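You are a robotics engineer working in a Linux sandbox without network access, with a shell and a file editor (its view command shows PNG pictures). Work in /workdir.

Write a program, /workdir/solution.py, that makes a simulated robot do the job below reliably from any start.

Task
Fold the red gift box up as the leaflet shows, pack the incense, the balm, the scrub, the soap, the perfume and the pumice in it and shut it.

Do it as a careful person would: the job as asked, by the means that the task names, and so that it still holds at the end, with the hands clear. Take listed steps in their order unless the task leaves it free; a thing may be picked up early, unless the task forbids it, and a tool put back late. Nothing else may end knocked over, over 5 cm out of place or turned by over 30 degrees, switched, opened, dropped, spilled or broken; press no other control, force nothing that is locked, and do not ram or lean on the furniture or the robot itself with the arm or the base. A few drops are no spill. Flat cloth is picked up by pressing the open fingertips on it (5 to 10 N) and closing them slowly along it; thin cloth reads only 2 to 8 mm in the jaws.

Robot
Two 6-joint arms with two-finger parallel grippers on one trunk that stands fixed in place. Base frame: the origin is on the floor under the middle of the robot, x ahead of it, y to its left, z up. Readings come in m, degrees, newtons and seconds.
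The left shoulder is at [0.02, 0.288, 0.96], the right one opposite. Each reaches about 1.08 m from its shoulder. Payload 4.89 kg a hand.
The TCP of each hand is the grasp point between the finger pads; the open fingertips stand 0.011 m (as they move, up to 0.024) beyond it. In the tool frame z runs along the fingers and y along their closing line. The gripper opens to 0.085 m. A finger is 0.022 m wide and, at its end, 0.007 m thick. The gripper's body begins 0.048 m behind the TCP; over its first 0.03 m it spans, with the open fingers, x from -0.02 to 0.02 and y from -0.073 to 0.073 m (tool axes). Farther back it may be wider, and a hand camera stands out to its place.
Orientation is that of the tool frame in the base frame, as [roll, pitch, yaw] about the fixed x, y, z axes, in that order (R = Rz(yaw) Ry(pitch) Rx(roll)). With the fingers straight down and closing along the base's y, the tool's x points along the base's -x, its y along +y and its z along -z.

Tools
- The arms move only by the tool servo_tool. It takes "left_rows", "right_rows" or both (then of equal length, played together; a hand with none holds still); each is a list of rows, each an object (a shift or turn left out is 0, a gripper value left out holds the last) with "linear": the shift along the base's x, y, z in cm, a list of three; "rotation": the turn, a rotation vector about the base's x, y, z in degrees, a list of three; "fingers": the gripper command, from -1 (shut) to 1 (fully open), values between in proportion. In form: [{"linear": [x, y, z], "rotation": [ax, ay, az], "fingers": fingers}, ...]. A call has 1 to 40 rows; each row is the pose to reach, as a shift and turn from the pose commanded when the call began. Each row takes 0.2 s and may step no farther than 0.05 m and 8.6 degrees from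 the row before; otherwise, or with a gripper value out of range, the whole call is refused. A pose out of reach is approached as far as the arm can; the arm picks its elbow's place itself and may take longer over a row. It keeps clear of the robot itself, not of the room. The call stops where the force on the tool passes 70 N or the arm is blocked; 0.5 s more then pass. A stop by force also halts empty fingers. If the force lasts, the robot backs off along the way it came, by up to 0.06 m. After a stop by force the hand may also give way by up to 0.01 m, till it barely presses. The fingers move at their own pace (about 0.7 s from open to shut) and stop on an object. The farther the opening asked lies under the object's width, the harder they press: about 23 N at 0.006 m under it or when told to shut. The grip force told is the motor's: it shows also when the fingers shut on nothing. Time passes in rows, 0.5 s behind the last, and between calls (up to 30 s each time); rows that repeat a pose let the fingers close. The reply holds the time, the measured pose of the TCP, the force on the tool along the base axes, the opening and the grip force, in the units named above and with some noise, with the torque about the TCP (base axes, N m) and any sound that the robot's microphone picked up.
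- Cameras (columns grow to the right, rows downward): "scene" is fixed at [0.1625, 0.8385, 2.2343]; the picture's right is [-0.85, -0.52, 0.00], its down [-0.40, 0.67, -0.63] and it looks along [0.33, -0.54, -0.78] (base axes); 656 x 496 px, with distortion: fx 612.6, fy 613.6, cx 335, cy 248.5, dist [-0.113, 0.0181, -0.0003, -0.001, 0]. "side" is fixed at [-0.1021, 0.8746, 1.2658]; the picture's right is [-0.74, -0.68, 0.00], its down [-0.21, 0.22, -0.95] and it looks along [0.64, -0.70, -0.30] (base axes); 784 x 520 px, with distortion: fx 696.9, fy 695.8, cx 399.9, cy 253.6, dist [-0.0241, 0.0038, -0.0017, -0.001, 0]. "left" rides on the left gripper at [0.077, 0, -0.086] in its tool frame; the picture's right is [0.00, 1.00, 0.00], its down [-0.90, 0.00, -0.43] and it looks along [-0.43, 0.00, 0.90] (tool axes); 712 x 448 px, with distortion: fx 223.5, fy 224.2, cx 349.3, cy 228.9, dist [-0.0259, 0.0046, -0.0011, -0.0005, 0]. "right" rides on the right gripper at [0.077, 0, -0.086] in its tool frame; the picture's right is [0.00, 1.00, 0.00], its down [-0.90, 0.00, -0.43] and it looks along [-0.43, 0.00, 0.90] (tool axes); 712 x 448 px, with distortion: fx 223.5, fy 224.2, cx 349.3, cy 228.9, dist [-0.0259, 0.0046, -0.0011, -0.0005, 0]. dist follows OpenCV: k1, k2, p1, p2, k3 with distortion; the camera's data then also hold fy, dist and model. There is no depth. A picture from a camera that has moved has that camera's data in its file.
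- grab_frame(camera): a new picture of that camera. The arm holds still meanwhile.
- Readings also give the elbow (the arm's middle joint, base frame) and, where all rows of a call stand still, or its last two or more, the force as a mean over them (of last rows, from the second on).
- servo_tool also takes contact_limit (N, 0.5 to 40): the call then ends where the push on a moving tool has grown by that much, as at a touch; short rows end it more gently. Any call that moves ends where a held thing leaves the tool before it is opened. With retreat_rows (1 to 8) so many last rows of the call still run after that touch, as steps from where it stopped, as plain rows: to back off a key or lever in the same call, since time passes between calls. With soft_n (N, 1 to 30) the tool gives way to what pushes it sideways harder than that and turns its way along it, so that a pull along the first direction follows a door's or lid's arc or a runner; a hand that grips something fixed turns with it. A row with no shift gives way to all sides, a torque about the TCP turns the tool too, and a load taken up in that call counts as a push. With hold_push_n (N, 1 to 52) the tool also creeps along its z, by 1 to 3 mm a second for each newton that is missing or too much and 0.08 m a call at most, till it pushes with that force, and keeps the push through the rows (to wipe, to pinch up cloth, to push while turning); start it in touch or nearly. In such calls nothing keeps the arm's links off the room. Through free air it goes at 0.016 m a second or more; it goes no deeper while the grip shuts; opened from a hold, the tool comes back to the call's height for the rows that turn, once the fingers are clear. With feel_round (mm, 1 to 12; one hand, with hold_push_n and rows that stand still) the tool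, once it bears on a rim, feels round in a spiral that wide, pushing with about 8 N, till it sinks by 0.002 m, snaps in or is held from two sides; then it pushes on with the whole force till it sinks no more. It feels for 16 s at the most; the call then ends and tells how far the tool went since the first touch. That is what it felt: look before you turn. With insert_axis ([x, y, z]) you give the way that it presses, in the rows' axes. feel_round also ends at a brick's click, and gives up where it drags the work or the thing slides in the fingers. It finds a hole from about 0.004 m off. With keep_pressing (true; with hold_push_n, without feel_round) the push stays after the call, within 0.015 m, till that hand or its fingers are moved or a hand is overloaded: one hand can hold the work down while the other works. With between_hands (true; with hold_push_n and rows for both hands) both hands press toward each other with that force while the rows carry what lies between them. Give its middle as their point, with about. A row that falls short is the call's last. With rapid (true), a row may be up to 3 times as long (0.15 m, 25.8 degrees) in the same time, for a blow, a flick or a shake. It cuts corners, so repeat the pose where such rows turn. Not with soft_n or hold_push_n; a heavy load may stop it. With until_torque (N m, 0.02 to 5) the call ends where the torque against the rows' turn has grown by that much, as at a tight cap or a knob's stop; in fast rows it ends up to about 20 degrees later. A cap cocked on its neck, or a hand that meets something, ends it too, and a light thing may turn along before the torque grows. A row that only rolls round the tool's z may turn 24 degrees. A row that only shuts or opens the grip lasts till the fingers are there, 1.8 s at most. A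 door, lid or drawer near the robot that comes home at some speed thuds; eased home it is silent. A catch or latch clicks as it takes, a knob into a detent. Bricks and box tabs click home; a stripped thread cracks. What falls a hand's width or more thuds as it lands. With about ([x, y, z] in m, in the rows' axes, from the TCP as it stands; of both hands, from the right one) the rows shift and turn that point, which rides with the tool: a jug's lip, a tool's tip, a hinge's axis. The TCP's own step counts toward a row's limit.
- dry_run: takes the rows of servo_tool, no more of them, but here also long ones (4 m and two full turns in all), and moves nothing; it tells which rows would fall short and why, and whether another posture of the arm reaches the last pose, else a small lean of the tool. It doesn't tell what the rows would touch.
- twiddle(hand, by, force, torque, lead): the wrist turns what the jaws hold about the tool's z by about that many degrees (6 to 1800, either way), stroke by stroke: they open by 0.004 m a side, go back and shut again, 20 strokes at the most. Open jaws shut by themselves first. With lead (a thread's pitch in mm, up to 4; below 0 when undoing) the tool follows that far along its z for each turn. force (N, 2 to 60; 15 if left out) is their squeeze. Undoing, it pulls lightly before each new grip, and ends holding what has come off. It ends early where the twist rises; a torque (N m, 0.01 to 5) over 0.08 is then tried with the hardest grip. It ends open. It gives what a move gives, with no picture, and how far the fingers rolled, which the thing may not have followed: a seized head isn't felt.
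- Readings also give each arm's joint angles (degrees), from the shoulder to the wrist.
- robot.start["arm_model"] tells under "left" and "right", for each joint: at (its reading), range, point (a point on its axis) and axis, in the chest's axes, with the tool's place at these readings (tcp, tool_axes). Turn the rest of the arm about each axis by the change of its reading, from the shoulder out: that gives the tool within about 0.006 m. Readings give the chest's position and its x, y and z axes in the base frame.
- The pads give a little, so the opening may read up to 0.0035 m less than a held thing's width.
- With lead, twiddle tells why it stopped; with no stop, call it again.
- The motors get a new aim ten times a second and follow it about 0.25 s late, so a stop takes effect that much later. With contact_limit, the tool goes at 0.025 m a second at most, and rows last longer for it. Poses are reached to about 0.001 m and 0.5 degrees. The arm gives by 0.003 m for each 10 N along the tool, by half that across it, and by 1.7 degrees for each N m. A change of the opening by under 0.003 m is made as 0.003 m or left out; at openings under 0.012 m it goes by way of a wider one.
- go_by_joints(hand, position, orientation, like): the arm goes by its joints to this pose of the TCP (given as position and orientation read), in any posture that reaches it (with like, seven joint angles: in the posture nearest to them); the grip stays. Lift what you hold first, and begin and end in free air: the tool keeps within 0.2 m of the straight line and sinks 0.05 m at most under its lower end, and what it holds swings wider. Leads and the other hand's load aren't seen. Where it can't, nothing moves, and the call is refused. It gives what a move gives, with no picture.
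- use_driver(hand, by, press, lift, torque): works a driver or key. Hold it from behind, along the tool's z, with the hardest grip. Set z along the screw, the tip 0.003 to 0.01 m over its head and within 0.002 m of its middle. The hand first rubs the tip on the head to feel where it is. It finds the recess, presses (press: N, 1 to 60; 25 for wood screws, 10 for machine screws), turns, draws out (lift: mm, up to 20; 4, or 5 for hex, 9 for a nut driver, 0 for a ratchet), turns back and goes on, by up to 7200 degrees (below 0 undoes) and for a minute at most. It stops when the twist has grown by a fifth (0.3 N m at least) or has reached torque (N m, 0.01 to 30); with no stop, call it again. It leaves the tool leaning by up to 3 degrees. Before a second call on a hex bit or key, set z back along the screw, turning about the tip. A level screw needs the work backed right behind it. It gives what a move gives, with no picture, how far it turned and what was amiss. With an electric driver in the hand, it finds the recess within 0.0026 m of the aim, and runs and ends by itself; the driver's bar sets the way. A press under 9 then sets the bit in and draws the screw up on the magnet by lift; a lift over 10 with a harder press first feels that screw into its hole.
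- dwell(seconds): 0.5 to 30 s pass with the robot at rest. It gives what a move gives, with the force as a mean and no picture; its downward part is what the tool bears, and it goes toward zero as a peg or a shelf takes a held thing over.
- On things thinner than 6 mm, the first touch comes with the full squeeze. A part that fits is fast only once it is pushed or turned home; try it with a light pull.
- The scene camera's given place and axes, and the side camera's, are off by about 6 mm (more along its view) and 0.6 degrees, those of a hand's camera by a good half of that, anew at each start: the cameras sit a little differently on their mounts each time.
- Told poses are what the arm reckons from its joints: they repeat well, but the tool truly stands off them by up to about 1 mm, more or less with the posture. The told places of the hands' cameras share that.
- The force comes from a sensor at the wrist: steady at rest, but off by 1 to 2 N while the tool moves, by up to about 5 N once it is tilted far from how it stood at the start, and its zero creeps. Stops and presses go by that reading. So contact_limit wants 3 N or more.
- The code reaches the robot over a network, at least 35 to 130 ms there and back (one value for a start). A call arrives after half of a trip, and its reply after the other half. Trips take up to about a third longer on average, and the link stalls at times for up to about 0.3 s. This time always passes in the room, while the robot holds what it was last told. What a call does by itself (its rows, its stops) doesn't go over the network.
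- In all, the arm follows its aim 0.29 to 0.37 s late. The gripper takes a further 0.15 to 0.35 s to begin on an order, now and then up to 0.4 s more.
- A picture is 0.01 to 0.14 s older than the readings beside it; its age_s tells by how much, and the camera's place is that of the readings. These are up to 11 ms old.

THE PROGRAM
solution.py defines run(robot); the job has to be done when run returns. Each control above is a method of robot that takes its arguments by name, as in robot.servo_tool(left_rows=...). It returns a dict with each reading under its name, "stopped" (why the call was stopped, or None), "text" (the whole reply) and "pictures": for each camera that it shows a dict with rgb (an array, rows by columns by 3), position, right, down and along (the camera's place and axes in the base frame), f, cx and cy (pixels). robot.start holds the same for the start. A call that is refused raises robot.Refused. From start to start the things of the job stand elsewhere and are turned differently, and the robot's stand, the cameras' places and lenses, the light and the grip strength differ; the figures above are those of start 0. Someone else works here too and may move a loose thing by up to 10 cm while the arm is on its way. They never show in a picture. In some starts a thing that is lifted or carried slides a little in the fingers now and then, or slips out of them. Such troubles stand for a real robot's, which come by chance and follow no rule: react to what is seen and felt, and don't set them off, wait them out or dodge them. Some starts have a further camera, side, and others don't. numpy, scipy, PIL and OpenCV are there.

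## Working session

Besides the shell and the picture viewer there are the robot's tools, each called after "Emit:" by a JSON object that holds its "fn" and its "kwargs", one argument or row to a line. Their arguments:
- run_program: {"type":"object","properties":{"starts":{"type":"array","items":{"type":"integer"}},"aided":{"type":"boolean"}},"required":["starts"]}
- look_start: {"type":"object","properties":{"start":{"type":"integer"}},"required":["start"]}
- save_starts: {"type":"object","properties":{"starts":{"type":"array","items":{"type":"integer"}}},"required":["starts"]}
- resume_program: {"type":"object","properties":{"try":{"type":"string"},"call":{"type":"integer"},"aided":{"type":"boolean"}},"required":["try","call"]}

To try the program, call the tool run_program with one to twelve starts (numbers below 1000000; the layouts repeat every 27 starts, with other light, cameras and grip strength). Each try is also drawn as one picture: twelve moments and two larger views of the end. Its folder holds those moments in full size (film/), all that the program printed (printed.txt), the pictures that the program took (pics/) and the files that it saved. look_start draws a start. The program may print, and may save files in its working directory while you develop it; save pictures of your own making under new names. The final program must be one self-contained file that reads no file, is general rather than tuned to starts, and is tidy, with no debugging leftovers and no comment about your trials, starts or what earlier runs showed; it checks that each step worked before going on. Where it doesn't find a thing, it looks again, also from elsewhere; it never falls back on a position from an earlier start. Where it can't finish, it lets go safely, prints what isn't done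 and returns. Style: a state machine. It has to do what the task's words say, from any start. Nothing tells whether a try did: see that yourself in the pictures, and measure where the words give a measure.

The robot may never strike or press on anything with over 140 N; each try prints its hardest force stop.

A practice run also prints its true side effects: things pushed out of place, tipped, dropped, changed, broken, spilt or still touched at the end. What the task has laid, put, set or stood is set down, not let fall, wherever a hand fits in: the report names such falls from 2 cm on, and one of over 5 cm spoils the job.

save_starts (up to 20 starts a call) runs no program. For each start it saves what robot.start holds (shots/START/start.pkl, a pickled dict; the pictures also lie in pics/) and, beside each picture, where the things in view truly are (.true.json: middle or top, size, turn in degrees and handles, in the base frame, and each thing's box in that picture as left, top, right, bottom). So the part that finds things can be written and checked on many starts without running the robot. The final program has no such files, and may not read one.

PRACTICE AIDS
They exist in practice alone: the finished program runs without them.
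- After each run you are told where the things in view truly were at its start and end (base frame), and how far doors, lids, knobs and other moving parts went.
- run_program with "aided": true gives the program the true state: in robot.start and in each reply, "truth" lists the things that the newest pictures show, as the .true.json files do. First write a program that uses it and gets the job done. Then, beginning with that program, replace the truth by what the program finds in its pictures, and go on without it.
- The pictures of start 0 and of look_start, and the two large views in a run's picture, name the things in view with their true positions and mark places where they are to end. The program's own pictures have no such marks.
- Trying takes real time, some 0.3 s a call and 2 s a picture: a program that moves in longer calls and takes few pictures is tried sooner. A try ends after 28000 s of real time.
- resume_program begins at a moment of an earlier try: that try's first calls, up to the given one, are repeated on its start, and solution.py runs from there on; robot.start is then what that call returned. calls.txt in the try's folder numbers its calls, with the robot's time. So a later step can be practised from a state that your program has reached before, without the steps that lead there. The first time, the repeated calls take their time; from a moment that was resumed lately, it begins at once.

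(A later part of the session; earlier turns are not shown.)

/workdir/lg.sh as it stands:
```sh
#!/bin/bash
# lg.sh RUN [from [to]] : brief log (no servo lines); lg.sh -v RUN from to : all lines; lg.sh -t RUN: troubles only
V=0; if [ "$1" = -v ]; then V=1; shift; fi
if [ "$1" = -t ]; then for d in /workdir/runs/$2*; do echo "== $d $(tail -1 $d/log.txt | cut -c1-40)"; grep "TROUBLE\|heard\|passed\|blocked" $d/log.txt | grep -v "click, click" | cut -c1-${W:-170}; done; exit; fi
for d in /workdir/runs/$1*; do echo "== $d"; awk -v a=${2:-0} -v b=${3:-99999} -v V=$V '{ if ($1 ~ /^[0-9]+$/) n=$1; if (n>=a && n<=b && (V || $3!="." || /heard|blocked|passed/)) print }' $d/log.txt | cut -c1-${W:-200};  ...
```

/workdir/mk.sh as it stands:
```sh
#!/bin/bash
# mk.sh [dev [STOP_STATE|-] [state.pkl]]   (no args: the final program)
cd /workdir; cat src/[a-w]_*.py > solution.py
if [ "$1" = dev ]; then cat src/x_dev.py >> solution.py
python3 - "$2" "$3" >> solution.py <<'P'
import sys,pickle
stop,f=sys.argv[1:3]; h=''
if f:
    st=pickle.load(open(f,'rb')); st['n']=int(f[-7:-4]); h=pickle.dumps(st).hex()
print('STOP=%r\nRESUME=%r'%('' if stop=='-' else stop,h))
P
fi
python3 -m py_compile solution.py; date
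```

Emit:
{"fn": "resume_program", "kwargs": {
  "try": "041_start13",
  "call": 446,
  "aided": true
}}

```text
start 13: the program ran to its end; ended at 1070 s after 22 calls; force stops 0; side effects: none; picture: runs/043_start13/film.png
truly, at the start (base frame, m): red gift box middle [0.768, -0.119, 0.741], turned 4.0 degrees; incense middle [0.764, 0.436, 0.751], turned -51.0 degrees; red gift box inside top [0.768, -0.117, 0.743], turned 4.0 degrees; balm middle [0.65, 0.372, 0.751], turned 130.0 degrees; scrub middle [0.877, 0.357, 0.751], turned -42.0 degrees; soap middle [0.632, -0.355, 0.75], turned 7.0 degrees; perfume middle [0.792, -0.351, 0.751], turned 33.0 degrees; pumice middle [1.004, -0.407, 0.749], turned -124.0 degrees; red gift box left front ear middle [0.649, -0.234, 0.741], turned to -0.0 degrees (shut 90.0, open 0.0); red gift box inner wall middle [0.779, -0.28, 0.741], turned to -0.0 degrees (shut 90.0, open 0.0); red gift box lid flap middle [0.748, 0.184, 0.741], turned to 0.0 degrees (shut 90.0, open 0.0); red gift box wall top middle [0.777, -0.253, 0.741], turned to -0.0 degrees (shut 90.0, open 0.0); red gift box front wall middle [0.775, -0.225, 0.741], turned to -0.0 degrees (shut 90.0, open 0.0); red gift box left side middle [0.642, -0.127, 0.741], turned to 0.0 degrees (shut 90.0, open 0.0); red gift box left lid wing middle [0.639, 0.083, 0.741], turned to 0.0 degrees (shut 90.0, open 0.0); red gift box lid middle [0.754, 0.088, 0.741], turned to 0.0 degrees (shut 90.0, open 0.0)
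truly, at the end (base frame, m): red gift box middle [0.706, -0.046, 0.741], turned 0.0 degrees; incense middle [0.759, -0.025, 0.754], turned -51.0 degrees; red gift box inside top [0.706, -0.044, 0.743], turned 0.0 degrees; scrub middle [0.648, -0.024, 0.754], turned -42.0 degrees; soap middle [0.754, -0.08, 0.753], turned -90.0 degrees; perfume middle [0.705, -0.077, 0.754], turned -90.0 degrees; pumice middle [0.655, -0.081, 0.752], turned 90.0 degrees; red gift box wall top middle [0.706, -0.124, 0.79], turned to 92.4 degrees (shut 90.0, open 0.0); red gift box front wall middle [0.706, -0.127, 0.766], turned to 89.4 degrees (shut 90.0, open 0.0); red gift box lid flap middle [0.706, -0.116, 0.77], turned to 86.8 degrees (shut 90.0, open 0.0); red gift box inner wall middle [0.706, -0.12, 0.766], turned to 86.7 degrees (shut 90.0, open 0.0); red gift box left front ear middle [0.633, -0.124, 0.766], turned to 89.6 degrees (shut 90.0, open 0.0)
truly, parts that move: red gift box left front ear turns from 90 (shut) to 0 (open) degrees: -0 at the start, -0 to 90.8 on the way, 89.6 at the end; red gift box inner wall turns from 90 (shut) to 0 (open) degrees: -0 at the start, -0 to 86.7 on the way, 86.7 at the end; red gift box lid flap turns from 90 (shut) to 0 (open) degrees: 0 at the start, 0 to 99.1 on the way, 86.8 at the end; red gift box wall top turns from 90 (shut) to 0 (open) degrees: -0 at the start, -0 to 93.3 on the way, 92.4 at the end; red gift box front wall turns from 90 (shut) to 0 (open) degrees: -0 at the start, -0 to 90.5 on the way, 89.4 at the end; red gift box left side turns from 90 (shut) to 0 (open) degrees: 0 at the start, 0 to 89.7 on the way, 89.7 at the end; red gift box left lid wing turns from 90 (shut) to 0 (open) degrees: 0 at the start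, 0 to 91.1 on the way, 90 at the end; red gift box lid turns from 90 (shut) to 0 (open) degrees: 0 at the start, -1.7 to 92.8 on the way, 92.8 at the end
Done: the box is folded, packed and shut.
```

```bash
cd /workdir; W=170 ./lg.sh -v 043 417 450 | sed 's/incense.*//'
```

```text
== /workdir/runs/043_start13
 418  1028   . overview<locate l F[-0.  0.  1.] w0.0 r F[-1.  0.  1.] w0.0 box[0.706, -0.042, 0.741] 0.0 lfe=90 fw=89 wt=93 iw=86 lid=79 flap=89 
 420  1028 track 2 [ 0.7073 -0.0435  0.7406] 89.7 err [ 1.3 -1.2  0.6] -0.28 n341 mv 7.2 lid=81/79 flap=59/89 1.2s
 421  1033   . over<tuck r F[-1. -0.  1.] w34.1 rs=91 rw=92 lw=91 
 422  1035   . tuck<shut r F[-0. -0.  0.] w34.1  
 423  1036   . tuck<shut l F[-1. -0. -0.] w0.0  
 424  1041   . over<tuck l F[-1.  1.  1.] w0.0 rbe=89 lbe=89 bw=86 
 425  1043   . tuck<shut l F[-0.  2.  0.] w0.0 box[0.706, -0.045, 0.741] 0.0 
 426  1045   . tuck<shut r F[-0. -1.  0.] w34.1  
 427  1046   . tuck<shut r F[ 0. -0.  1.] w34.1  
 428  1048   . tuck<shut r F[ 1. -5.  3.] w34.3  
 429  1050   . tuck<shut r F[  1. -11.   7.] w35.6 box[0.707, -0.043, 0.741] 0.0 
 430  1052   . tuck<shut r F[  0. -12.  12.] w35.6  
 431  1053   . tuck<shut r F[ -1. -12.  11.] w35.6 perfume[0.706, -0.073, 0.754] 
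 432  1055   . tuck<shut r F[ 1. -5.  1.] w34.8 box[0.706, -0.043, 0.741] 0.0 lid=81 flap=99 
 433  1058   . tuck<shut r F[-1. -1.  0.] w34.1 box[0.706, -0.046, 0.741] 0.0 flap=92 
 434  1060   . touch<tuck r F[-0. -1.  5.] w34.1 lid=93 flap=87 
 435  1062   . tuck<shut l F[-1.  1.  1.] w0.0  
 436  1065   . tuck<shut r F[-0. -0. -1.] w34.1  
 437  1070   . overview<locate l F[-0.  0.  0.] w0.0 r F[-1.  0.  1.] w0.0  
 439  1070 track 2 [ 0.7071 -0.0458  0.7406] 89.6 err [ 1.1 -0.1  0.6] -0.41 n377 mv 2.4 lid=88/93 near wing=97/90 far back ear=84/90 
 439  1070 STATE -> None 
```

```bash
cd /workdir && ./mk.sh dev
```

```text
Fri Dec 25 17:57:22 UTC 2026
```

Emit:
{"fn": "run_program", "kwargs": {
  "starts": [0,20,7,14,24,1,4,9],
  "aided": true
}}

```text
start 0: the program ran to its end; ended at 1065 s after 463 calls; force stops 0; side effects: none; picture: runs/044_start0/film.png
truly, at the start (base frame, m): red gift box middle [0.83, -0.134, 0.741], turned -166.0 degrees; incense middle [0.763, 0.208, 0.751], turned 153.0 degrees; red gift box inside top [0.83, -0.136, 0.743], turned -166.0 degrees; balm middle [0.739, 0.299, 0.751], turned 5.0 degrees; scrub middle [0.874, 0.364, 0.751], turned -40.0 degrees; soap middle [0.769, -0.499, 0.75], turned -3.0 degrees; perfume middle [0.721, -0.35, 0.751], turned 93.0 degrees; pumice middle [0.659, -0.367, 0.749], turned -114.0 degrees; red gift box right back ear middle [0.733, -0.267, 0.741], turned to 0.0 degrees (shut 90.0, open 0.0); red gift box right lid wing middle [0.768, -0.366, 0.741], turned to 0.0 degrees (shut 90.0, open 0.0); red gift box right side middle [0.707, -0.165, 0.741], turned to 0.0 degrees (shut 90.0, open 0.0); red gift box right front ear middle [0.681, -0.06, 0.741], turned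 to -0.0 degrees (shut 90.0, open 0.0); red gift box back wall middle [0.855, -0.237, 0.741], turned to -0.0 degrees (shut 90.0, open 0.0); red gift box lid middle [0.88, -0.335, 0.741], turned to 0.0 degrees (shut 90.0, open 0.0); red gift box inner wall middle [0.791, 0.023, 0.741], turned to -0.0 degrees (shut 90.0, open 0.0); red gift box wall top middle [0.797, -0.004, 0.741], turned to -0.0 degrees (shut 90.0, open 0.0)
truly, at the end (base frame, m): red gift box middle [0.753, 0.039, 0.741], turned 179.0 degrees; incense middle [0.806, 0.016, 0.754], turned 61.0 degrees; red gift box inside top [0.753, 0.037, 0.743], turned 179.0 degrees; balm middle [0.753, 0.009, 0.754], turned -175.0 degrees; scrub middle [0.7, 0.018, 0.754], turned 139.0 degrees; soap middle [0.804, 0.073, 0.753], turned -91.0 degrees; perfume middle [0.754, 0.07, 0.754], turned -91.0 degrees; pumice middle [0.705, 0.073, 0.752], turned -91.0 degrees; red gift box wall top middle [0.754, 0.117, 0.79], turned to 92.7 degrees (shut 90.0, open 0.0); red gift box front wall middle [0.754, 0.121, 0.766], turned to 89.4 degrees (shut 90.0, open 0.0); red gift box right front ear middle [0.681, 0.118, 0.766], turned to 89.6 degrees (shut 90.0, open 0.0); red gift box lid flap middle [0.754, 0.109, 0.77], turned to 86.8 degrees (shut 90.0, open 0.0); red gift box inner wall middle [0.754, 0.114, 0.766], turned to 86.4 degrees (shut 90.0, open 0.0); red gift box left front ear middle [0.826, 0.116, 0.766], turned to 89.6 degrees (shut 90.0, open 0.0)
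truly, parts that move: red gift box right back ear turns from 90 (shut) to 0 (open) degrees: 0 at the start, -30 to 166.7 on the way, 89.4 at the end; red gift box right lid wing turns from 90 (shut) to 0 (open) degrees: 0 at the start, 0 to 172 on the way, 91.3 at the end; red gift box right side turns from 90 (shut) to 0 (open) degrees: 0 at the start, 0 to 147.9 on the way, 89.7 at the end; red gift box right front ear turns from 90 (shut) to 0 (open) degrees: -0 at the start, -30.1 to 168.4 on the way, 89.6 at the end; red gift box back wall turns from 90 (shut) to 0 (open) degrees: -0 at the start, -0.1 to 90.5 on the way, 87.4 at the end; red gift box lid turns from 90 (shut) to 0 (open) degrees: 0 at the start, -1.6 to 92.8 on the way, 92.8 at the end; red gift box inner wall turns from 90 (shut) to 0 (open) degrees: -0 at the start, -0 to 110.7 on the way, 86.4 at the end; red gift box wall top turns from 90 (shut) to 0 (open) degrees: -0 at the start, -0.1 to 95 on the way, 92.7 at the end
Done: the box is folded, packed and shut.

start 20: the program ran to its end; ended at 1038 s after 489 calls; force stops 0; side effects: none; picture: runs/044_start20/film.png
truly, at the start (base frame, m): red gift box middle [0.836, -0.113, 0.741], turned 138.0 degrees; incense middle [0.972, 0.343, 0.751], turned -54.0 degrees; red gift box inside top [0.834, -0.114, 0.743], turned 138.0 degrees; balm middle [0.887, 0.324, 0.751], turned -111.0 degrees; scrub middle [0.757, 0.288, 0.751], turned -94.0 degrees; soap middle [0.857, -0.429, 0.75], turned -8.0 degrees; perfume middle [0.804, -0.508, 0.751], turned 154.0 degrees; pumice middle [1.029, -0.258, 0.749], turned -88.0 degrees; red gift box lid flap middle [0.632, -0.338, 0.741], turned to 0.0 degrees (shut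 90.0, open 0.0); red gift box lid middle [0.697, -0.267, 0.741], turned to -0.0 degrees (shut 90.0, open 0.0); red gift box right lid wing middle [0.609, -0.192, 0.741], turned to 0.0 degrees (shut 90.0, open 0.0); red gift box left lid wing middle [0.781, -0.347, 0.741], turned to 0.0 degrees (shut 90.0, open 0.0); red gift box back wall middle [0.764, -0.192, 0.741], turned to -0.0 degrees (shut 90.0, open 0.0); red gift box right back ear middle [0.671, -0.107, 0.741], turned to 0.0 degrees (shut 90.0, open 0.0); red gift box left back ear middle [0.858, -0.276, 0.741], turned to 0.0 degrees (shut 90.0, open 0.0)
truly, at the end (base frame, m): red gift box middle [0.755, 0.038, 0.741], turned 179.0 degrees; incense middle [0.807, 0.015, 0.754], turned 125.0 degrees; red gift box inside top [0.755, 0.036, 0.743], turned 179.0 degrees; balm middle [0.755, 0.007, 0.754], turned 67.0 degrees; scrub middle [0.699, 0.017, 0.754], turned 84.0 degrees; soap middle [0.805, 0.07, 0.753], turned -91.0 degrees; perfume middle [0.755, 0.069, 0.754], turned -91.0 degrees; pumice middle [1.029, -0.258, 0.749], turned -88.0 degrees; red gift box lid flap middle [0.751, -0.23, 0.849], turned to 51.2 degrees (shut 90.0, open 0.0); red gift box right lid wing middle [0.655, -0.15, 0.815], turned to 90.9 degrees (shut 90.0, open 0.0); red gift box lid middle [0.752, -0.157, 0.796], turned to -2.0 degrees (shut 90.0, open 0.0); red gift box left lid wing middle [0.847, -0.153, 0.815], turned to 95.7 degrees (shut 90.0, open 0.0); red gift box wall top middle [0.757, 0.117, 0.79], turned to 93.3 degrees (shut 90.0, open 0.0); red gift box front wall middle [0.757, 0.12, 0.766], turned to 89.4 degrees (shut 90.0, open 0.0); red gift box right front ear middle [0.684, 0.118, 0.766], turned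 to 89.6 degrees (shut 90.0, open 0.0); red gift box inner wall middle [0.756, 0.113, 0.766], turned to 85.9 degrees (shut 90.0, open 0.0)
truly, parts that move: red gift box lid flap turns from 90 (shut) to 0 (open) degrees: 0 at the start, 0 to 102.2 on the way, 51.2 at the end; red gift box lid turns from 90 (shut) to 0 (open) degrees: -0 at the start, -2 to 0.1 on the way, -2 at the end; red gift box right lid wing turns from 90 (shut) to 0 (open) degrees: 0 at the start, 0 to 172 on the way, 90.9 at the end; red gift box left lid wing turns from 90 (shut) to 0 (open) degrees: 0 at the start, 0 to 172 on the way, 95.7 at the end; red gift box back wall turns from 90 (shut) to 0 (open) degrees: -0 at the start, -0.1 to 85.7 on the way, 27.2 at the end; red gift box right back ear turns from 90 (shut) to 0 (open) degrees: 0 at the start, -30.3 to 167.6 on the way, 88 at the end; red gift box left back ear turns from 90 (shut) to 0 (open) degrees: 0 at the start, -18.8 to 167.6 on the way, 87.3 at the end; red gift box right side turns from 90 (shut) to 0 (open) degrees: 0 at the start, 0 to 147.9 on the way, 89.6 at the end
Trouble in finding the box and the six things: the box's outline is not where the red is
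Trouble in packing the six things: the pumice can't be reached
Trouble in packing the six things: the pumice can't be reached
Trouble in packing the six things: the pumice can't be reached
Trouble in packing the six things: the pumice can't be reached
Not done: packing the six things; shutting the lid. Packed: incense, balm, scrub, soap, perfume.

start 7: the program ran to its end; ended at 1052 s after 473 calls; force stops 0; side effects: none; picture: runs/044_start7/film.png
truly, at the start (base frame, m): red gift box middle [0.815, -0.179, 0.741], turned -166.0 degrees; incense middle [0.722, 0.241, 0.751], turned -93.0 degrees; red gift box inside top [0.816, -0.181, 0.743], turned -166.0 degrees; balm middle [0.836, 0.18, 0.751], turned -24.0 degrees; scrub middle [0.931, 0.117, 0.751], turned -1.0 degrees; soap middle [0.756, -0.56, 0.75], turned 129.0 degrees; perfume middle [0.921, -0.574, 0.751], turned 175.0 degrees; pumice middle [0.634, -0.37, 0.749], turned -2.0 degrees; red gift box right back ear middle [0.718, -0.312, 0.741], turned to 0.0 degrees (shut 90.0, open 0.0); red gift box right lid wing middle [0.753, -0.411, 0.741], turned to 0.0 degrees (shut 90.0, open 0.0); red gift box right side middle [0.693, -0.209, 0.741], turned to 0.0 degrees (shut 90.0, open 0.0); red gift box right front ear middle [0.668, -0.105, 0.741], turned to -0.0 degrees (shut 90.0, open 0.0); red gift box inner wall middle [0.777, -0.022, 0.741], turned to -0.0 degrees (shut 90.0, open 0.0); red gift box wall top middle [0.784, -0.049, 0.741], turned to -0.0 degrees (shut 90.0, open 0.0); red gift box front wall middle [0.79, -0.076, 0.741], turned to -0.0 degrees (shut 90.0, open 0.0); red gift box back wall middle [0.841, -0.282, 0.741], turned to -0.0 degrees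 (shut 90.0, open 0.0)
truly, at the end (base frame, m): red gift box middle [0.702, 0.04, 0.741], turned 180.0 degrees; incense middle [0.757, 0.016, 0.754], turned 85.0 degrees; red gift box inside top [0.702, 0.038, 0.743], turned 180.0 degrees; balm middle [0.701, 0.009, 0.754], turned -174.0 degrees; scrub middle [0.647, 0.017, 0.754], turned 179.0 degrees; soap middle [0.751, 0.073, 0.753], turned -90.0 degrees; perfume middle [0.701, 0.071, 0.754], turned -91.0 degrees; pumice middle [0.652, 0.073, 0.752], turned 90.0 degrees; red gift box wall top middle [0.702, 0.118, 0.79], turned to 92.5 degrees (shut 90.0, open 0.0); red gift box front wall middle [0.702, 0.121, 0.766], turned to 89.4 degrees (shut 90.0, open 0.0); red gift box lid flap middle [0.702, 0.11, 0.77], turned to 86.8 degrees (shut 90.0, open 0.0); red gift box inner wall middle [0.702, 0.114, 0.766], turned to 86.7 degrees (shut 90.0, open 0.0); red gift box left front ear middle [0.774, 0.117, 0.765], turned to 89.6 degrees (shut 90.0, open 0.0); red gift box right front ear middle [0.63, 0.118, 0.766], turned to 89.6 degrees (shut 90.0, open 0.0)
truly, parts that move: red gift box right back ear turns from 90 (shut) to 0 (open) degrees: 0 at the start, -32.6 to 166 on the way, 89.4 at the end; red gift box right lid wing turns from 90 (shut) to 0 (open) degrees: 0 at the start, 0 to 172 on the way, 89.9 at the end; red gift box right side turns from 90 (shut) to 0 (open) degrees: 0 at the start, 0 to 148.6 on the way, 89.7 at the end; red gift box right front ear turns from 90 (shut) to 0 (open) degrees: -0 at the start, -32.7 to 168.8 on the way, 89.6 at the end; red gift box inner wall turns from 90 (shut) to 0 (open) degrees: -0 at the start, -0 to 111.4 on the way, 86.7 at the end; red gift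 box wall top turns from 90 (shut) to 0 (open) degrees: -0 at the start, -0.1 to 95 on the way, 92.5 at the end; red gift box front wall turns from 90 (shut) to 0 (open) degrees: -0 at the start, -0 to 90.7 on the way, 89.4 at the end; red gift box back wall turns from 90 (shut) to 0 (open) degrees: -0 at the start, -0.1 to 90.5 on the way, 87.4 at the end
Trouble in packing the six things: the soap is not between the fingers
Done: the box is folded, packed and shut.

start 14: the program ran to its end; ended at 1194 s after 527 calls; force stops 0; side effects: none; picture: runs/044_start14/film.png
truly, at the start (base frame, m): red gift box middle [0.785, 0.004, 0.741], turned -169.0 degrees; incense middle [0.863, 0.314, 0.751], turned 130.0 degrees; red gift box inside top [0.786, 0.002, 0.743], turned -169.0 degrees; balm middle [0.695, 0.3, 0.751], turned 11.0 degrees; scrub middle [0.77, 0.268, 0.751], turned 143.0 degrees; soap middle [0.786, -0.415, 0.75], turned -86.0 degrees; perfume middle [0.651, -0.388, 0.751], turned 168.0 degrees; pumice middle [1.039, -0.283, 0.749], turned 81.0 degrees; red gift box right front ear middle [0.641, 0.084, 0.741], turned to -0.0 degrees (shut 90.0, open 0.0); red gift box right lid wing middle [0.713, -0.225, 0.741], turned to 0.0 degrees (shut 90.0, open 0.0); red gift box inner wall middle [0.754, 0.162, 0.741], turned to -0.0 degrees (shut 90.0, open 0.0); red gift box wall top middle [0.759, 0.135, 0.741], turned to -0.0 degrees (shut 90.0, open 0.0); red gift box lid flap middle [0.845, -0.294, 0.741], turned to 0.0 degrees (shut 90.0, open 0.0); red gift box front wall middle [0.764, 0.108, 0.741], turned to -0.0 degrees (shut 90.0, open 0.0); red gift box right back ear middle [0.683, -0.125, 0.741], turned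 to 0.0 degrees (shut 90.0, open 0.0); red gift box lid middle [0.826, -0.199, 0.741], turned to 0.0 degrees (shut 90.0, open 0.0)
truly, at the end (base frame, m): red gift box middle [0.699, 0.042, 0.741], turned -175.0 degrees; incense middle [0.755, 0.025, 0.754], turned -44.0 degrees; red gift box inside top [0.699, 0.041, 0.743], turned -175.0 degrees; balm middle [0.702, 0.012, 0.754], turned -165.0 degrees; scrub middle [0.646, 0.016, 0.754], turned -33.0 degrees; soap middle [0.746, 0.079, 0.753], turned 95.0 degrees; perfume middle [0.7, 0.073, 0.754], turned -88.0 degrees; pumice middle [0.651, 0.069, 0.752], turned 91.0 degrees; red gift box lid flap middle [0.724, -0.251, 0.783], turned to 47.7 degrees (shut 90.0, open 0.0); red gift box wall top middle [0.693, 0.12, 0.79], turned to 92.2 degrees (shut 90.0, open 0.0); red gift box right lid wing middle [0.62, -0.172, 0.777], turned to 91.1 degrees (shut 90.0, open 0.0); red gift box left lid wing middle [0.812, -0.156, 0.777], turned to 94.9 degrees (shut 90.0, open 0.0); red gift box lid middle [0.717, -0.163, 0.758], turned to -2.9 degrees (shut 90.0, open 0.0); red gift box front wall middle [0.692, 0.124, 0.766], turned to 89.4 degrees (shut 90.0, open 0.0); red gift box left front ear middle [0.764, 0.126, 0.766], turned to 89.6 degrees (shut 90.0, open 0.0); red gift box inner wall middle [0.693, 0.117, 0.766], turned to 86.9 degrees (shut 90.0, open 0.0)
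truly, parts that move: red gift box right front ear turns from 90 (shut) to 0 (open) degrees: -0 at the start, -29.9 to 166.6 on the way, 89.6 at the end; red gift box right lid wing turns from 90 (shut) to 0 (open) degrees: 0 at the start, 0 to 172 on the way, 91.1 at the end; red gift box inner wall turns from 90 (shut) to 0 (open) degrees: -0 at the start, -0 to 111.2 on the way, 86.9 at the end; red gift box wall top turns from 90 (shut) to 0 (open) degrees: -0 at the start, -0 to 95.1 on the way, 92.2 at the end; red gift box lid flap turns from 90 (shut) to 0 (open) degrees: 0 at the start, 0 to 102.5 on the way, 47.7 at the end; red gift box front wall turns from 90 (shut) to 0 (open) degrees: -0 at the start, -0.1 to 91 on the way, 89.4 at the end; red gift box right back ear turns from 90 (shut) to 0 (open) degrees: 0 at the start, -29.9 to 166.3 on the way, 86.8 at the end; red gift box lid turns from 90 (shut) to 0 (open) degrees: 0 at the start, -3.9 to 0.1 on the way, -2.9 at the end
Trouble in shutting the lid: the lid stands at -81 degrees
Trouble in shutting the lid: the lid stands at -12 degrees
Trouble in shutting the lid: the lid stands at -9 degrees
Trouble in shutting the lid: the box lies away from its place
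Not done: shutting the lid. Packed: incense, balm, scrub, soap, perfume, pumice.

start 24: the program ran to its end; ended at 1044 s after 452 calls; force stops 0; side effects: none; picture: runs/044_start24/film.png
truly, at the start (base frame, m): red gift box middle [0.795, 0.016, 0.741], turned -178.0 degrees; incense middle [0.791, 0.279, 0.751], turned -53.0 degrees; red gift box inside top [0.795, 0.014, 0.743], turned -178.0 degrees; balm middle [0.696, 0.303, 0.751], turned 175.0 degrees; scrub middle [0.634, 0.177, 0.751], turned -42.0 degrees; soap middle [0.676, -0.51, 0.75], turned -139.0 degrees; perfume middle [0.621, -0.307, 0.751], turned -76.0 degrees; pumice middle [0.885, -0.464, 0.749], turned 39.0 degrees; red gift box right front ear middle [0.666, 0.12, 0.741], turned to -0.0 degrees (shut 90.0, open 0.0); red gift box inner wall middle [0.79, 0.178, 0.741], turned to -0.0 degrees (shut 90.0, open 0.0); red gift box wall top middle [0.791, 0.15, 0.741], turned to -0.0 degrees (shut 90.0, open 0.0); red gift box right lid wing middle [0.686, -0.198, 0.741], turned to 0.0 degrees (shut 90.0, open 0.0); red gift box front wall middle [0.792, 0.122, 0.741], turned to -0.0 degrees (shut 90.0, open 0.0); red gift box right back ear middle [0.672, -0.093, 0.741], turned to 0.0 degrees (shut 90.0, open 0.0); red gift box right side middle [0.669, 0.012, 0.741], turned to 0.0 degrees (shut 90.0, open 0.0); red gift box lid middle [0.801, -0.191, 0.741], turned to 0.0 degrees (shut 90.0, open 0.0)
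truly, at the end (base frame, m): red gift box middle [0.701, 0.04, 0.741], turned 179.0 degrees; incense middle [0.756, 0.018, 0.754], turned 125.0 degrees; red gift box inside top [0.701, 0.038, 0.743], turned 179.0 degrees; balm middle [0.702, 0.01, 0.754], turned -6.0 degrees; scrub middle [0.645, 0.018, 0.754], turned 135.0 degrees; soap middle [0.751, 0.075, 0.753], turned -91.0 degrees; perfume middle [0.702, 0.074, 0.754], turned 89.0 degrees; pumice middle [0.653, 0.075, 0.752], turned 89.0 degrees; red gift box wall top middle [0.702, 0.118, 0.79], turned to 93.1 degrees (shut 90.0, open 0.0); red gift box front wall middle [0.702, 0.121, 0.766], turned to 89.4 degrees (shut 90.0, open 0.0); red gift box lid flap middle [0.702, 0.11, 0.77], turned to 86.9 degrees (shut 90.0, open 0.0); red gift box inner wall middle [0.702, 0.114, 0.766], turned to 86.1 degrees (shut 90.0, open 0.0); red gift box left front ear middle [0.774, 0.117, 0.765], turned to 89.6 degrees (shut 90.0, open 0.0); red gift box right front ear middle [0.63, 0.119, 0.766], turned to 89.6 degrees (shut 90.0, open 0.0)
truly, parts that move: red gift box right front ear turns from 90 (shut) to 0 (open) degrees: -0 at the start, -34.1 to 166 on the way, 89.6 at the end; red gift box inner wall turns from 90 (shut) to 0 (open) degrees: -0 at the start, -0 to 110.8 on the way, 86.1 at the end; red gift box wall top turns from 90 (shut) to 0 (open) degrees: -0 at the start, -0 to 95 on the way, 93.1 at the end; red gift box right lid wing turns from 90 (shut) to 0 (open) degrees: 0 at the start, 0 to 172 on the way, 90.3 at the end; red gift box front wall turns from 90 (shut) to 0 (open) degrees: -0 at the start, -0.1 to 90.5 on the way, 89.4 at the end; red gift box right back ear turns from 90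 (shut) to 0 (open) degrees: 0 at the start, -34 to 167.4 on the way, 89.4 at the end; red gift box right side turns from 90 (shut) to 0 (open) degrees: 0 at the start, 0 to 148.9 on the way, 89.7 at the end; red gift box lid turns from 90 (shut) to 0 (open) degrees: 0 at the start, -1.7 to 92.7 on the way, 92.7 at the end
Done: the box is folded, packed and shut.

start 1: the program ran to its end; ended at 1008 s after 446 calls; force stops 0; side effects: none; picture: runs/044_start1/film.png
truly, at the start (base frame, m): red gift box middle [0.77, 0.031, 0.741], turned -172.0 degrees; incense middle [0.762, 0.383, 0.751], turned -73.0 degrees; red gift box inside top [0.77, 0.03, 0.743], turned -172.0 degrees; balm middle [0.681, 0.305, 0.751], turned 108.0 degrees; scrub middle [1.013, 0.261, 0.751], turned 97.0 degrees; soap middle [0.747, -0.352, 0.75], turned -159.0 degrees; perfume middle [0.993, -0.294, 0.751], turned 165.0 degrees; pumice middle [0.806, -0.434, 0.749], turned 99.0 degrees; red gift box lid flap middle [0.81, -0.27, 0.741], turned to 0.0 degrees (shut 90.0, open 0.0); red gift box right lid wing middle [0.683, -0.192, 0.741], turned to 0.0 degrees (shut 90.0, open 0.0); red gift box lid middle [0.797, -0.174, 0.741], turned to 0.0 degrees (shut 90.0, open 0.0); red gift box inner wall middle [0.749, 0.191, 0.741], turned to 0.0 degrees (shut 90.0, open 0.0); red gift box right front ear middle [0.631, 0.121, 0.741], turned to -0.0 degrees (shut 90.0, open 0.0); red gift box wall top middle [0.752, 0.164, 0.741], turned to -0.0 degrees (shut 90.0, open 0.0); red gift box right back ear middle [0.659, -0.09, 0.741], turned to 0.0 degrees (shut 90.0, open 0.0); red gift box back wall middle [0.784, -0.074, 0.741], turned to -0.0 degrees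 (shut 90.0, open 0.0)
truly, at the end (base frame, m): red gift box middle [0.755, 0.04, 0.741], turned -180.0 degrees; incense middle [0.809, 0.017, 0.754], turned 107.0 degrees; red gift box inside top [0.755, 0.039, 0.743], turned -180.0 degrees; balm middle [0.753, 0.009, 0.754], turned -71.0 degrees; scrub middle [0.696, 0.016, 0.754], turned 157.0 degrees; soap middle [0.802, 0.074, 0.753], turned 90.0 degrees; perfume middle [0.752, 0.07, 0.754], turned -90.0 degrees; pumice middle [0.703, 0.075, 0.752], turned -89.0 degrees; red gift box wall top middle [0.755, 0.119, 0.79], turned to 92.6 degrees (shut 90.0, open 0.0); red gift box front wall middle [0.755, 0.122, 0.766], turned to 89.4 degrees (shut 90.0, open 0.0); red gift box lid flap middle [0.755, 0.111, 0.77], turned to 86.8 degrees (shut 90.0, open 0.0); red gift box right front ear middle [0.682, 0.118, 0.766], turned to 89.6 degrees (shut 90.0, open 0.0); red gift box inner wall middle [0.755, 0.115, 0.766], turned to 86.5 degrees (shut 90.0, open 0.0); red gift box left front ear middle [0.826, 0.119, 0.766], turned to 89.6 degrees (shut 90.0, open 0.0)
truly, parts that move: red gift box lid flap turns from 90 (shut) to 0 (open) degrees: 0 at the start, 0 to 106.3 on the way, 86.8 at the end; red gift box right lid wing turns from 90 (shut) to 0 (open) degrees: 0 at the start, 0 to 172 on the way, 90.1 at the end; red gift box lid turns from 90 (shut) to 0 (open) degrees: 0 at the start, -1.7 to 92.8 on the way, 92.8 at the end; red gift box inner wall turns from 90 (shut) to 0 (open) degrees: 0 at the start, 0 to 110.8 on the way, 86.5 at the end; red gift box right front ear turns from 90 (shut) to 0 (open) degrees: -0 at the start, -30.2 to 166.5 on the way, 89.6 at the end; red gift box wall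 top turns from 90 (shut) to 0 (open) degrees: -0 at the start, -0 to 95.1 on the way, 92.6 at the end; red gift box right back ear turns from 90 (shut) to 0 (open) degrees: 0 at the start, -30.2 to 166.6 on the way, 89.4 at the end; red gift box back wall turns from 90 (shut) to 0 (open) degrees: -0 at the start, -0.1 to 90.5 on the way, 87.4 at the end
Done: the box is folded, packed and shut.

start 4: the program ran to its end; ended at 1041 s after 452 calls; force stops 0; side effects: none; picture: runs/044_start4/film.png
truly, at the start (base frame, m): red gift box middle [0.766, -0.008, 0.741], turned -168.0 degrees; incense middle [0.945, 0.393, 0.751], turned 78.0 degrees; red gift box inside top [0.766, -0.01, 0.743], turned -168.0 degrees; balm middle [0.704, 0.368, 0.751], turned 164.0 degrees; scrub middle [0.882, 0.305, 0.751], turned 5.0 degrees; soap middle [0.675, -0.335, 0.75], turned 0.0 degrees; perfume middle [0.701, -0.469, 0.751], turned 62.0 degrees; pumice middle [0.936, -0.386, 0.749], turned -43.0 degrees; red gift box right lid wing middle [0.696, -0.238, 0.741], turned to 0.0 degrees (shut 90.0, open 0.0); red gift box right back ear middle [0.664, -0.138, 0.741], turned to 0.0 degrees (shut 90.0, open 0.0); red gift box lid flap middle [0.828, -0.305, 0.741], turned to 0.0 degrees (shut 90.0, open 0.0); red gift box lid middle [0.808, -0.211, 0.741], turned to 0.0 degrees (shut 90.0, open 0.0); red gift box inner wall middle [0.732, 0.15, 0.741], turned to 0.0 degrees (shut 90.0, open 0.0); red gift box wall top middle [0.738, 0.123, 0.741], turned to -0.0 degrees (shut 90.0, open 0.0); red gift box back wall middle [0.788, -0.112, 0.741], turned to -0.0 degrees (shut 90.0, open 0.0); red gift box right front ear middle [0.62, 0.071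, 0.741], turned to -0.0 degrees (shut 90.0, open 0.0)
truly, at the end (base frame, m): red gift box middle [0.752, 0.038, 0.741], turned 179.0 degrees; incense middle [0.808, 0.016, 0.754], turned -103.0 degrees; red gift box inside top [0.752, 0.037, 0.743], turned 179.0 degrees; balm middle [0.754, 0.009, 0.754], turned -17.0 degrees; scrub middle [0.7, 0.018, 0.754], turned -176.0 degrees; soap middle [0.803, 0.072, 0.753], turned -91.0 degrees; perfume middle [0.754, 0.07, 0.754], turned 89.0 degrees; pumice middle [0.704, 0.076, 0.752], turned 89.0 degrees; red gift box wall top middle [0.753, 0.117, 0.79], turned to 92.8 degrees (shut 90.0, open 0.0); red gift box front wall middle [0.753, 0.12, 0.766], turned to 89.4 degrees (shut 90.0, open 0.0); red gift box right front ear middle [0.681, 0.118, 0.766], turned to 89.6 degrees (shut 90.0, open 0.0); red gift box lid flap middle [0.753, 0.109, 0.77], turned to 86.8 degrees (shut 90.0, open 0.0); red gift box inner wall middle [0.753, 0.113, 0.766], turned to 86.3 degrees (shut 90.0, open 0.0); red gift box left front ear middle [0.825, 0.116, 0.766], turned to 89.6 degrees (shut 90.0, open 0.0)
truly, parts that move: red gift box right lid wing turns from 90 (shut) to 0 (open) degrees: 0 at the start, 0 to 172 on the way, 91.7 at the end; red gift box right back ear turns from 90 (shut) to 0 (open) degrees: 0 at the start, -33.9 to 166.5 on the way, 89.4 at the end; red gift box lid flap turns from 90 (shut) to 0 (open) degrees: 0 at the start, 0 to 101.6 on the way, 86.8 at the end; red gift box lid turns from 90 (shut) to 0 (open) degrees: 0 at the start, -1.6 to 92.8 on the way, 92.8 at the end; red gift box inner wall turns from 90 (shut) to 0 (open) degrees: 0 at the start, 0 to 111.1 on the way, 86.3 at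 the end; red gift box wall top turns from 90 (shut) to 0 (open) degrees: -0 at the start, -0 to 95.1 on the way, 92.8 at the end; red gift box back wall turns from 90 (shut) to 0 (open) degrees: -0 at the start, -0.1 to 90.5 on the way, 87.4 at the end; red gift box right front ear turns from 90 (shut) to 0 (open) degrees: -0 at the start, -34 to 166 on the way, 89.6 at the end
Done: the box is folded, packed and shut.

start 9: the program ran to its end; ended at 995 s after 446 calls; force stops 0; side effects: none; picture: runs/044_start9/film.png
truly, at the start (base frame, m): red gift box middle [0.806, -0.019, 0.741], turned 150.0 degrees; incense middle [0.683, 0.325, 0.751], turned -57.0 degrees; red gift box inside top [0.806, -0.02, 0.743], turned 150.0 degrees; balm middle [0.983, 0.338, 0.751], turned 30.0 degrees; scrub middle [0.874, 0.262, 0.751], turned 32.0 degrees; soap middle [0.728, -0.485, 0.75], turned -75.0 degrees; perfume middle [0.627, -0.371, 0.751], turned -7.0 degrees; pumice middle [0.811, -0.415, 0.749], turned 91.0 degrees; red gift box lid flap middle [0.656, -0.283, 0.741], turned to 0.0 degrees (shut 90.0, open 0.0); red gift box right lid wing middle [0.602, -0.144, 0.741], turned to 0.0 degrees (shut 90.0, open 0.0); red gift box lid middle [0.704, -0.199, 0.741], turned to 0.0 degrees (shut 90.0, open 0.0); red gift box right front ear middle [0.75, 0.137, 0.741], turned to -0.0 degrees (shut 90.0, open 0.0); red gift box right back ear middle [0.645, -0.048, 0.741], turned to 0.0 degrees (shut 90.0, open 0.0); red gift box left lid wing middle [0.803, -0.259, 0.741], turned to 0.0 degrees (shut 90.0, open 0.0); red gift box back wall middle [0.754, -0.111, 0.741], turned to -0.0 degrees (shut 90.0, open 0.0); red gift box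 right side middle [0.697, 0.044, 0.741], turned to 0.0 degrees (shut 90.0, open 0.0)
truly, at the end (base frame, m): red gift box middle [0.701, 0.04, 0.741], turned 180.0 degrees; incense middle [0.757, 0.017, 0.754], turned 123.0 degrees; red gift box inside top [0.701, 0.038, 0.743], turned 180.0 degrees; balm middle [0.7, 0.009, 0.754], turned -149.0 degrees; scrub middle [0.644, 0.018, 0.754], turned -153.0 degrees; soap middle [0.748, 0.075, 0.753], turned 90.0 degrees; perfume middle [0.699, 0.071, 0.754], turned 90.0 degrees; pumice middle [0.65, 0.074, 0.752], turned 90.0 degrees; red gift box wall top middle [0.701, 0.118, 0.79], turned to 92.6 degrees (shut 90.0, open 0.0); red gift box front wall middle [0.701, 0.122, 0.766], turned to 89.4 degrees (shut 90.0, open 0.0); red gift box lid flap middle [0.701, 0.11, 0.77], turned to 86.9 degrees (shut 90.0, open 0.0); red gift box inner wall middle [0.701, 0.114, 0.766], turned to 86.6 degrees (shut 90.0, open 0.0); red gift box left front ear middle [0.773, 0.118, 0.765], turned to 89.6 degrees (shut 90.0, open 0.0); red gift box right front ear middle [0.629, 0.118, 0.766], turned to 89.6 degrees (shut 90.0, open 0.0)
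truly, parts that move: red gift box lid flap turns from 90 (shut) to 0 (open) degrees: 0 at the start, 0 to 105.5 on the way, 86.9 at the end; red gift box right lid wing turns from 90 (shut) to 0 (open) degrees: 0 at the start, 0 to 172 on the way, 89.9 at the end; red gift box lid turns from 90 (shut) to 0 (open) degrees: 0 at the start, -1.6 to 92.7 on the way, 92.7 at the end; red gift box right front ear turns from 90 (shut) to 0 (open) degrees: -0 at the start, -29.6 to 166.4 on the way, 89.6 at the end; red gift box right back ear turns from 90 (shut) to 0 (open) degrees: 0 at the start, -29.6 to 166.8 on the way, 89.4 at the end; red gift box left lid wing turns from 90 (shut) to 0 (open) degrees: 0 at the start, 0 to 172 on the way, 91.7 at the end; red gift box back wall turns from 90 (shut) to 0 (open) degrees: -0 at the start, -0.1 to 90.5 on the way, 87.4 at the end; red gift box right side turns from 90 (shut) to 0 (open) degrees: 0 at the start, -0.3 to 147.7 on the way, 89.7 at the end
Trouble in packing the six things: the scrub is not between the fingers
Done: the box is folded, packed and shut.
```

```bash
cd /workdir; ./lg.sh -t 044
```

```text
== /workdir/runs/044_start0  463  1065 STATE -> None 
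== /workdir/runs/044_start1  446  1008 STATE -> None 
== /workdir/runs/044_start14  527  1194 TROUBLE shut the box lies awa
 467  1053 TROUBLE shut the lid stands at -81 degrees -> shut
 496  1123 TROUBLE shut the lid stands at -12 degrees -> shut
 524  1191 TROUBLE shut the lid stands at -9 degrees -> shut
 527  1194 TROUBLE shut the box lies away from its place -> None
== /workdir/runs/044_start20  489  1038 TROUBLE pack the pumice can't
 354   780 TROUBLE survey the box's outline is not where the red is -> survey
 459   999 TROUBLE pack the pumice can't be reached -> survey
 469  1012 TROUBLE pack the pumice can't be reached -> survey
 479  1025 TROUBLE pack the pumice can't be reached -> survey
 489  1038 TROUBLE pack the pumice can't be reached -> None
== /workdir/runs/044_start24  452  1044 STATE -> None 
== /workdir/runs/044_start4  452  1041 STATE -> None 
== /workdir/runs/044_start7  473  1052 STATE -> None 
 389   866 TROUBLE pack the soap is not between the fingers -> survey
== /workdir/runs/044_start9  446   995 STATE -> None 
 344   771 TROUBLE pack the scrub is not between the fingers -> survey
```

```bash
cd /workdir && cp -r src bak/src3; grep -n "bw=\|back wall=" runs/044_start14/log.txt | cut -c1-200 | sed 's/incense.*//' | head -20; echo; W=170 ./lg.sh -v 044_start7 381 400;  W=170 ./lg.sh -v 044_start9 336 353
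```

```text
302: 299   670   . swing<fold_overhang r F[ 0.  2. -1.] w0.0 bw=47 flap=51 
303: 300   677   . swing<fold_overhang r F[ 0.  1. -0.] w0.0 box[0.643, 0.041, 0.741] -178.0 rbe=89 bw=86 
304: 301   682   . swing<fold_overhang r F[ 1.  0. -1.] w0.0 rbe=87 bw=40 
307: 305   689 track 2 [0.6435 0.0411 0.7401] -87.7 err [ 1.3 -0.7  0.1] 0.59 n184 mv 3.5 back wall=32/40 
310: 308   692 track 2 [0.6434 0.0411 0.7401] -87.7 err [ 1.2 -0.7  0.1] 0.57 n190 mv 0.2 back wall=32/40 
312: 311   696 track 2 [0.6415 0.0417 0.7401] -88.4 err [-0.9 -0.1  0.1] -0.19 n149 mv 5.3 back wall=32/40 
321: 313   710   . over<drag l F[-1. -0. -0.] w60.4 bw=32 
325: 317   717   . drag<align l F[-2. -1.  3.] w60.9 box[0.696, 0.041, 0.741] -179.0 bw=28 row 8 (left hand): the held thing left the tool; the comman
440: 415   923   . touch<take r F[1. 2. 1.] w72.1 box[0.699, 0.047, 0.741] -176.0 bw=20 flap=54 
443: 418   928   . take<shift_item r F[1. 2. 0.] w50.0 bw=22 flap=51 pumice[1.039, -0.284, 0.779] 
471: 442   987 track 2 [0.6992 0.0456 0.7401] -85.6 err [ 0.3 -1.2  0.1] 0.31 n250 mv 19.0 back wall=22/22 lid=-1/-2 
476: 447  1010   . swing_lid<shut r F[ 1.  0. -0.] w0.0 bw=12 
495: 467  1053 track 2 [0.699  0.0439 0.7401] -85.3 err [ 0.  -1.5  0.1] 0.61 n159 mv 2.0 back wall=87/12 lid=-81/-3 flap=87/48 
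498: 470  1056 track 2 [0.699  0.044  0.7401] -85.4 err [ 0.1 -1.3  0.1] 0.54 n259 mv 0.3 back wall=10/12 lid=0/-3 flap=87/48 
504: 476  1080   . swing_lid<shut r F[ 0. -0. -0.] w0.0 bw=10 
523: 496  1123 track 2 [0.6991 0.0429 0.7401] -85.1 err [-0.2 -1.   0.1] 0.28 n185 mv 1.8 back wall=87/10 lid=-12/-3 flap=87/48 
526: 499  1126 track 2 [0.6995 0.0427 0.7401] -85.4 err [ 0.2 -1.2  0.1] 0.01 n252 mv 1.0 back wall=8/10 lid=0/-3 flap=87/48 
550: 524  1191 track 2 [0.6994 0.0404 0.7401] -85.0 err [ 0.4 -2.   0.1] 0.03 n158 mv 2.6 back wall=87/9 lid=-9/-3 flap=87/48 
553: 527  1194 track 2 [0.7002 0.0411 0.7401] -85.3 err [ 1.2 -1.3  0.1] -0.20 n245 mv 1.4 back wall=3/9 lid=6/-3 flap=87/48 

== /workdir/runs/044_start7
 381   844 track 2 [0.7014 0.0387 0.7395] -90.6 err [-0.5 -0.6 -0.5] 0.24 n303 mv 0.5 back wall=33/28 
 382   848   . hover<pack r F[-0. -0.  0.] w58.1  
 383   848 sight soap [ 0.756 -0.559  0.739] 128 s0.79 err [-0.  1.] -2 uv [-0.061  0.597  0.   ] 0.7s
 383   848 hover soap (Grasp(hand='right', spin=0, lean=-10, width=0.036), 0.022) 2.3s
 383   848 slot (array([-0.049, -0.034,  0.003]), -91) 0.1s
 384   850   . take<pack r F[-0. -0.  0.] w58.1  
 385   854   . touch<take r F[-0. -1.  0.] w58.1 soap[0.835, -0.573, 0.75] 
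 386   856   . grip<take r F[-0. -1.  0.] w0.0  
 387   857   . take<pack r F[-0. -1.  0.] w0.0  
 388   858   . grip<take r F[-0. -1.  0.] w58.1  
 389   866   . touch<withdraw r F[ 0. -0. -1.] w58.1  
 389   866 TROUBLE pack the soap is not between the fingers -> survey
 390   870   . overview<survey l F[1. 1. 0.] w0.0 r F[-0. -1.  0.] w0.0  
 392   870 track 2 [0.7013 0.0385 0.7395] -90.6 err [-0.6 -0.7 -0.5] 0.23 n288 mv 0.2 back wall=33/28 
 393   873   . overview<survey l F[1. 1. 0.] w0.0 r F[-0. -1.  0.] w0.0  
 395   873 track 2 [0.7025 0.0392 0.7395] -90.6 err [ 0.6 -0.  -0.5] 0.24 n186 mv 1.5 back wall=33/28 
 396   873 items 8.0s table 0.7395 0.582 [-0.711  0.494] 
           balm [0.699 0.009 0.742] 0 s0.76 err [-2. -0.] 0 
           scrub [0.646 0.017 0.742] 0 s0.83 err [-1. -0.] 0 
           incense [0.757 0.015 0.742] 0 s0.89 err [ 0. -1.] 0 
           soap [ 0.833 -0.573  0.739] 123 s0.71 err [-2. -0.] 0 
           perfume [ 0.922 -0.575  0.739] -4 s0.55 err [ 1. -1.] 0 
           pumice [ 0.639 -0.461  0.739] -2 s0.79 err [0. 0.] 0
 396   873 STATE -> align {'left': [0.6, 0.6, -3.1, 3.7, 0.7, -2.3], 'right': [-3.3, 1.1, 9.4, 1.9, -1.2, 4.4]}
 396   873 STATE -> pack 
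 397   884   . overview<locate l F[ 2.  1. -0.] w0.0 r F[-0. -1. -0.] w0.0  
 399   884 track 2 [0.7013 0.0386 0.7395] -90.7 err [-0.6 -0.6 -0.5] 0.19 n300 mv 1.6 back wall=33/28 
 400   888   . hover<pack r F[-1. -0.  0.] w58.5  
== /workdir/runs/044_start9
 336   749 track 2 [0.6993 0.039  0.7405] -90.4 err [-1.7 -0.7  0.5] -0.41 n309 mv 0.3 back wall=33/28 
 337   754   . hover<pack l F[ 1. -0.  0.] w67.5  
 338   754 sight scrub [0.875 0.261 0.741] 0 s0.78 err [ 1. -1.] 0 uv [-0.174 -0.223  0.   ] 0.8s
 338   754 hover scrub (Grasp(hand='left', spin=180, lean=10, width=0.045), 0.022) 2.8s
 338   754 slot (array([0.055, 0.022, 0.003]), -180) 0.1s
 339   755   . take<pack l F[ 0. -1. -0.] w67.5 scrub[0.958, 0.222, 0.751] 
 340   759   . touch<take l F[ 0. -1.  1.] w67.5  
 341   760   . grip<take l F[ 0. -1.  0.] w0.0  
 342   762   . take<pack l F[ 0. -1.  0.] w0.0  
 343   763   . grip<take l F[ 0. -1.  0.] w66.9  
 344   771   . touch<withdraw l F[ 1. -1. -0.] w66.9  
 344   771 TROUBLE pack the scrub is not between the fingers -> survey
 345   774   . overview<survey l F[-0. -0. -1.] w0.0 r F[-0.  0. -0.] w0.0  
 347   774 track 2 [0.6994 0.0391 0.7405] -90.4 err [-1.6 -0.6  0.5] -0.40 n313 mv 0.1 back wall=33/28 
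 348   777   . overview<survey l F[-1. -0. -1.] w0.0 r F[-0.  0. -0.] w0.0  
 350   777 track 2 [0.6998 0.0392 0.7405] -90.3 err [-1.2 -0.6  0.5] -0.29 n207 mv 1.0 back wall=33/28 
 351   777 items 9.0s table 0.7405 0.582 [-0.65  0.55] 
           balm [0.698 0.009 0.744] 0 s0.82 err [-1. -0.] 0 
           incense [0.756 0.017 0.744] 0 s0.85 err [ 0. -0.] 0 
           scrub [0.958 0.221 0.741] 0 s0.75 err [-0. -1.] 0 
           soap [ 0.728 -0.484  0.741] 105 s0.82 err [-0.  1.] 0 
           perfume [ 0.628 -0.371  0.741] 172 s0.60 err [ 1. -0.] -0 
           pumice [ 0.812 -0.416  0.741] 90 s0.77 err [ 1. -1.] -1
 351   777 STATE -> align {'left': [-3.3, -4.2, 0.1, 1.4, 0.1, 1.1], 'right': [-4.6, -6.9, 8.4, 1.1, -0.9, 3.0]}
 351   777 STATE -> pack 
 352   789   . overview<locate l F[ 0. -0. -1.] w0.0 r F[ 0.  0. -0.] w0.0  
```

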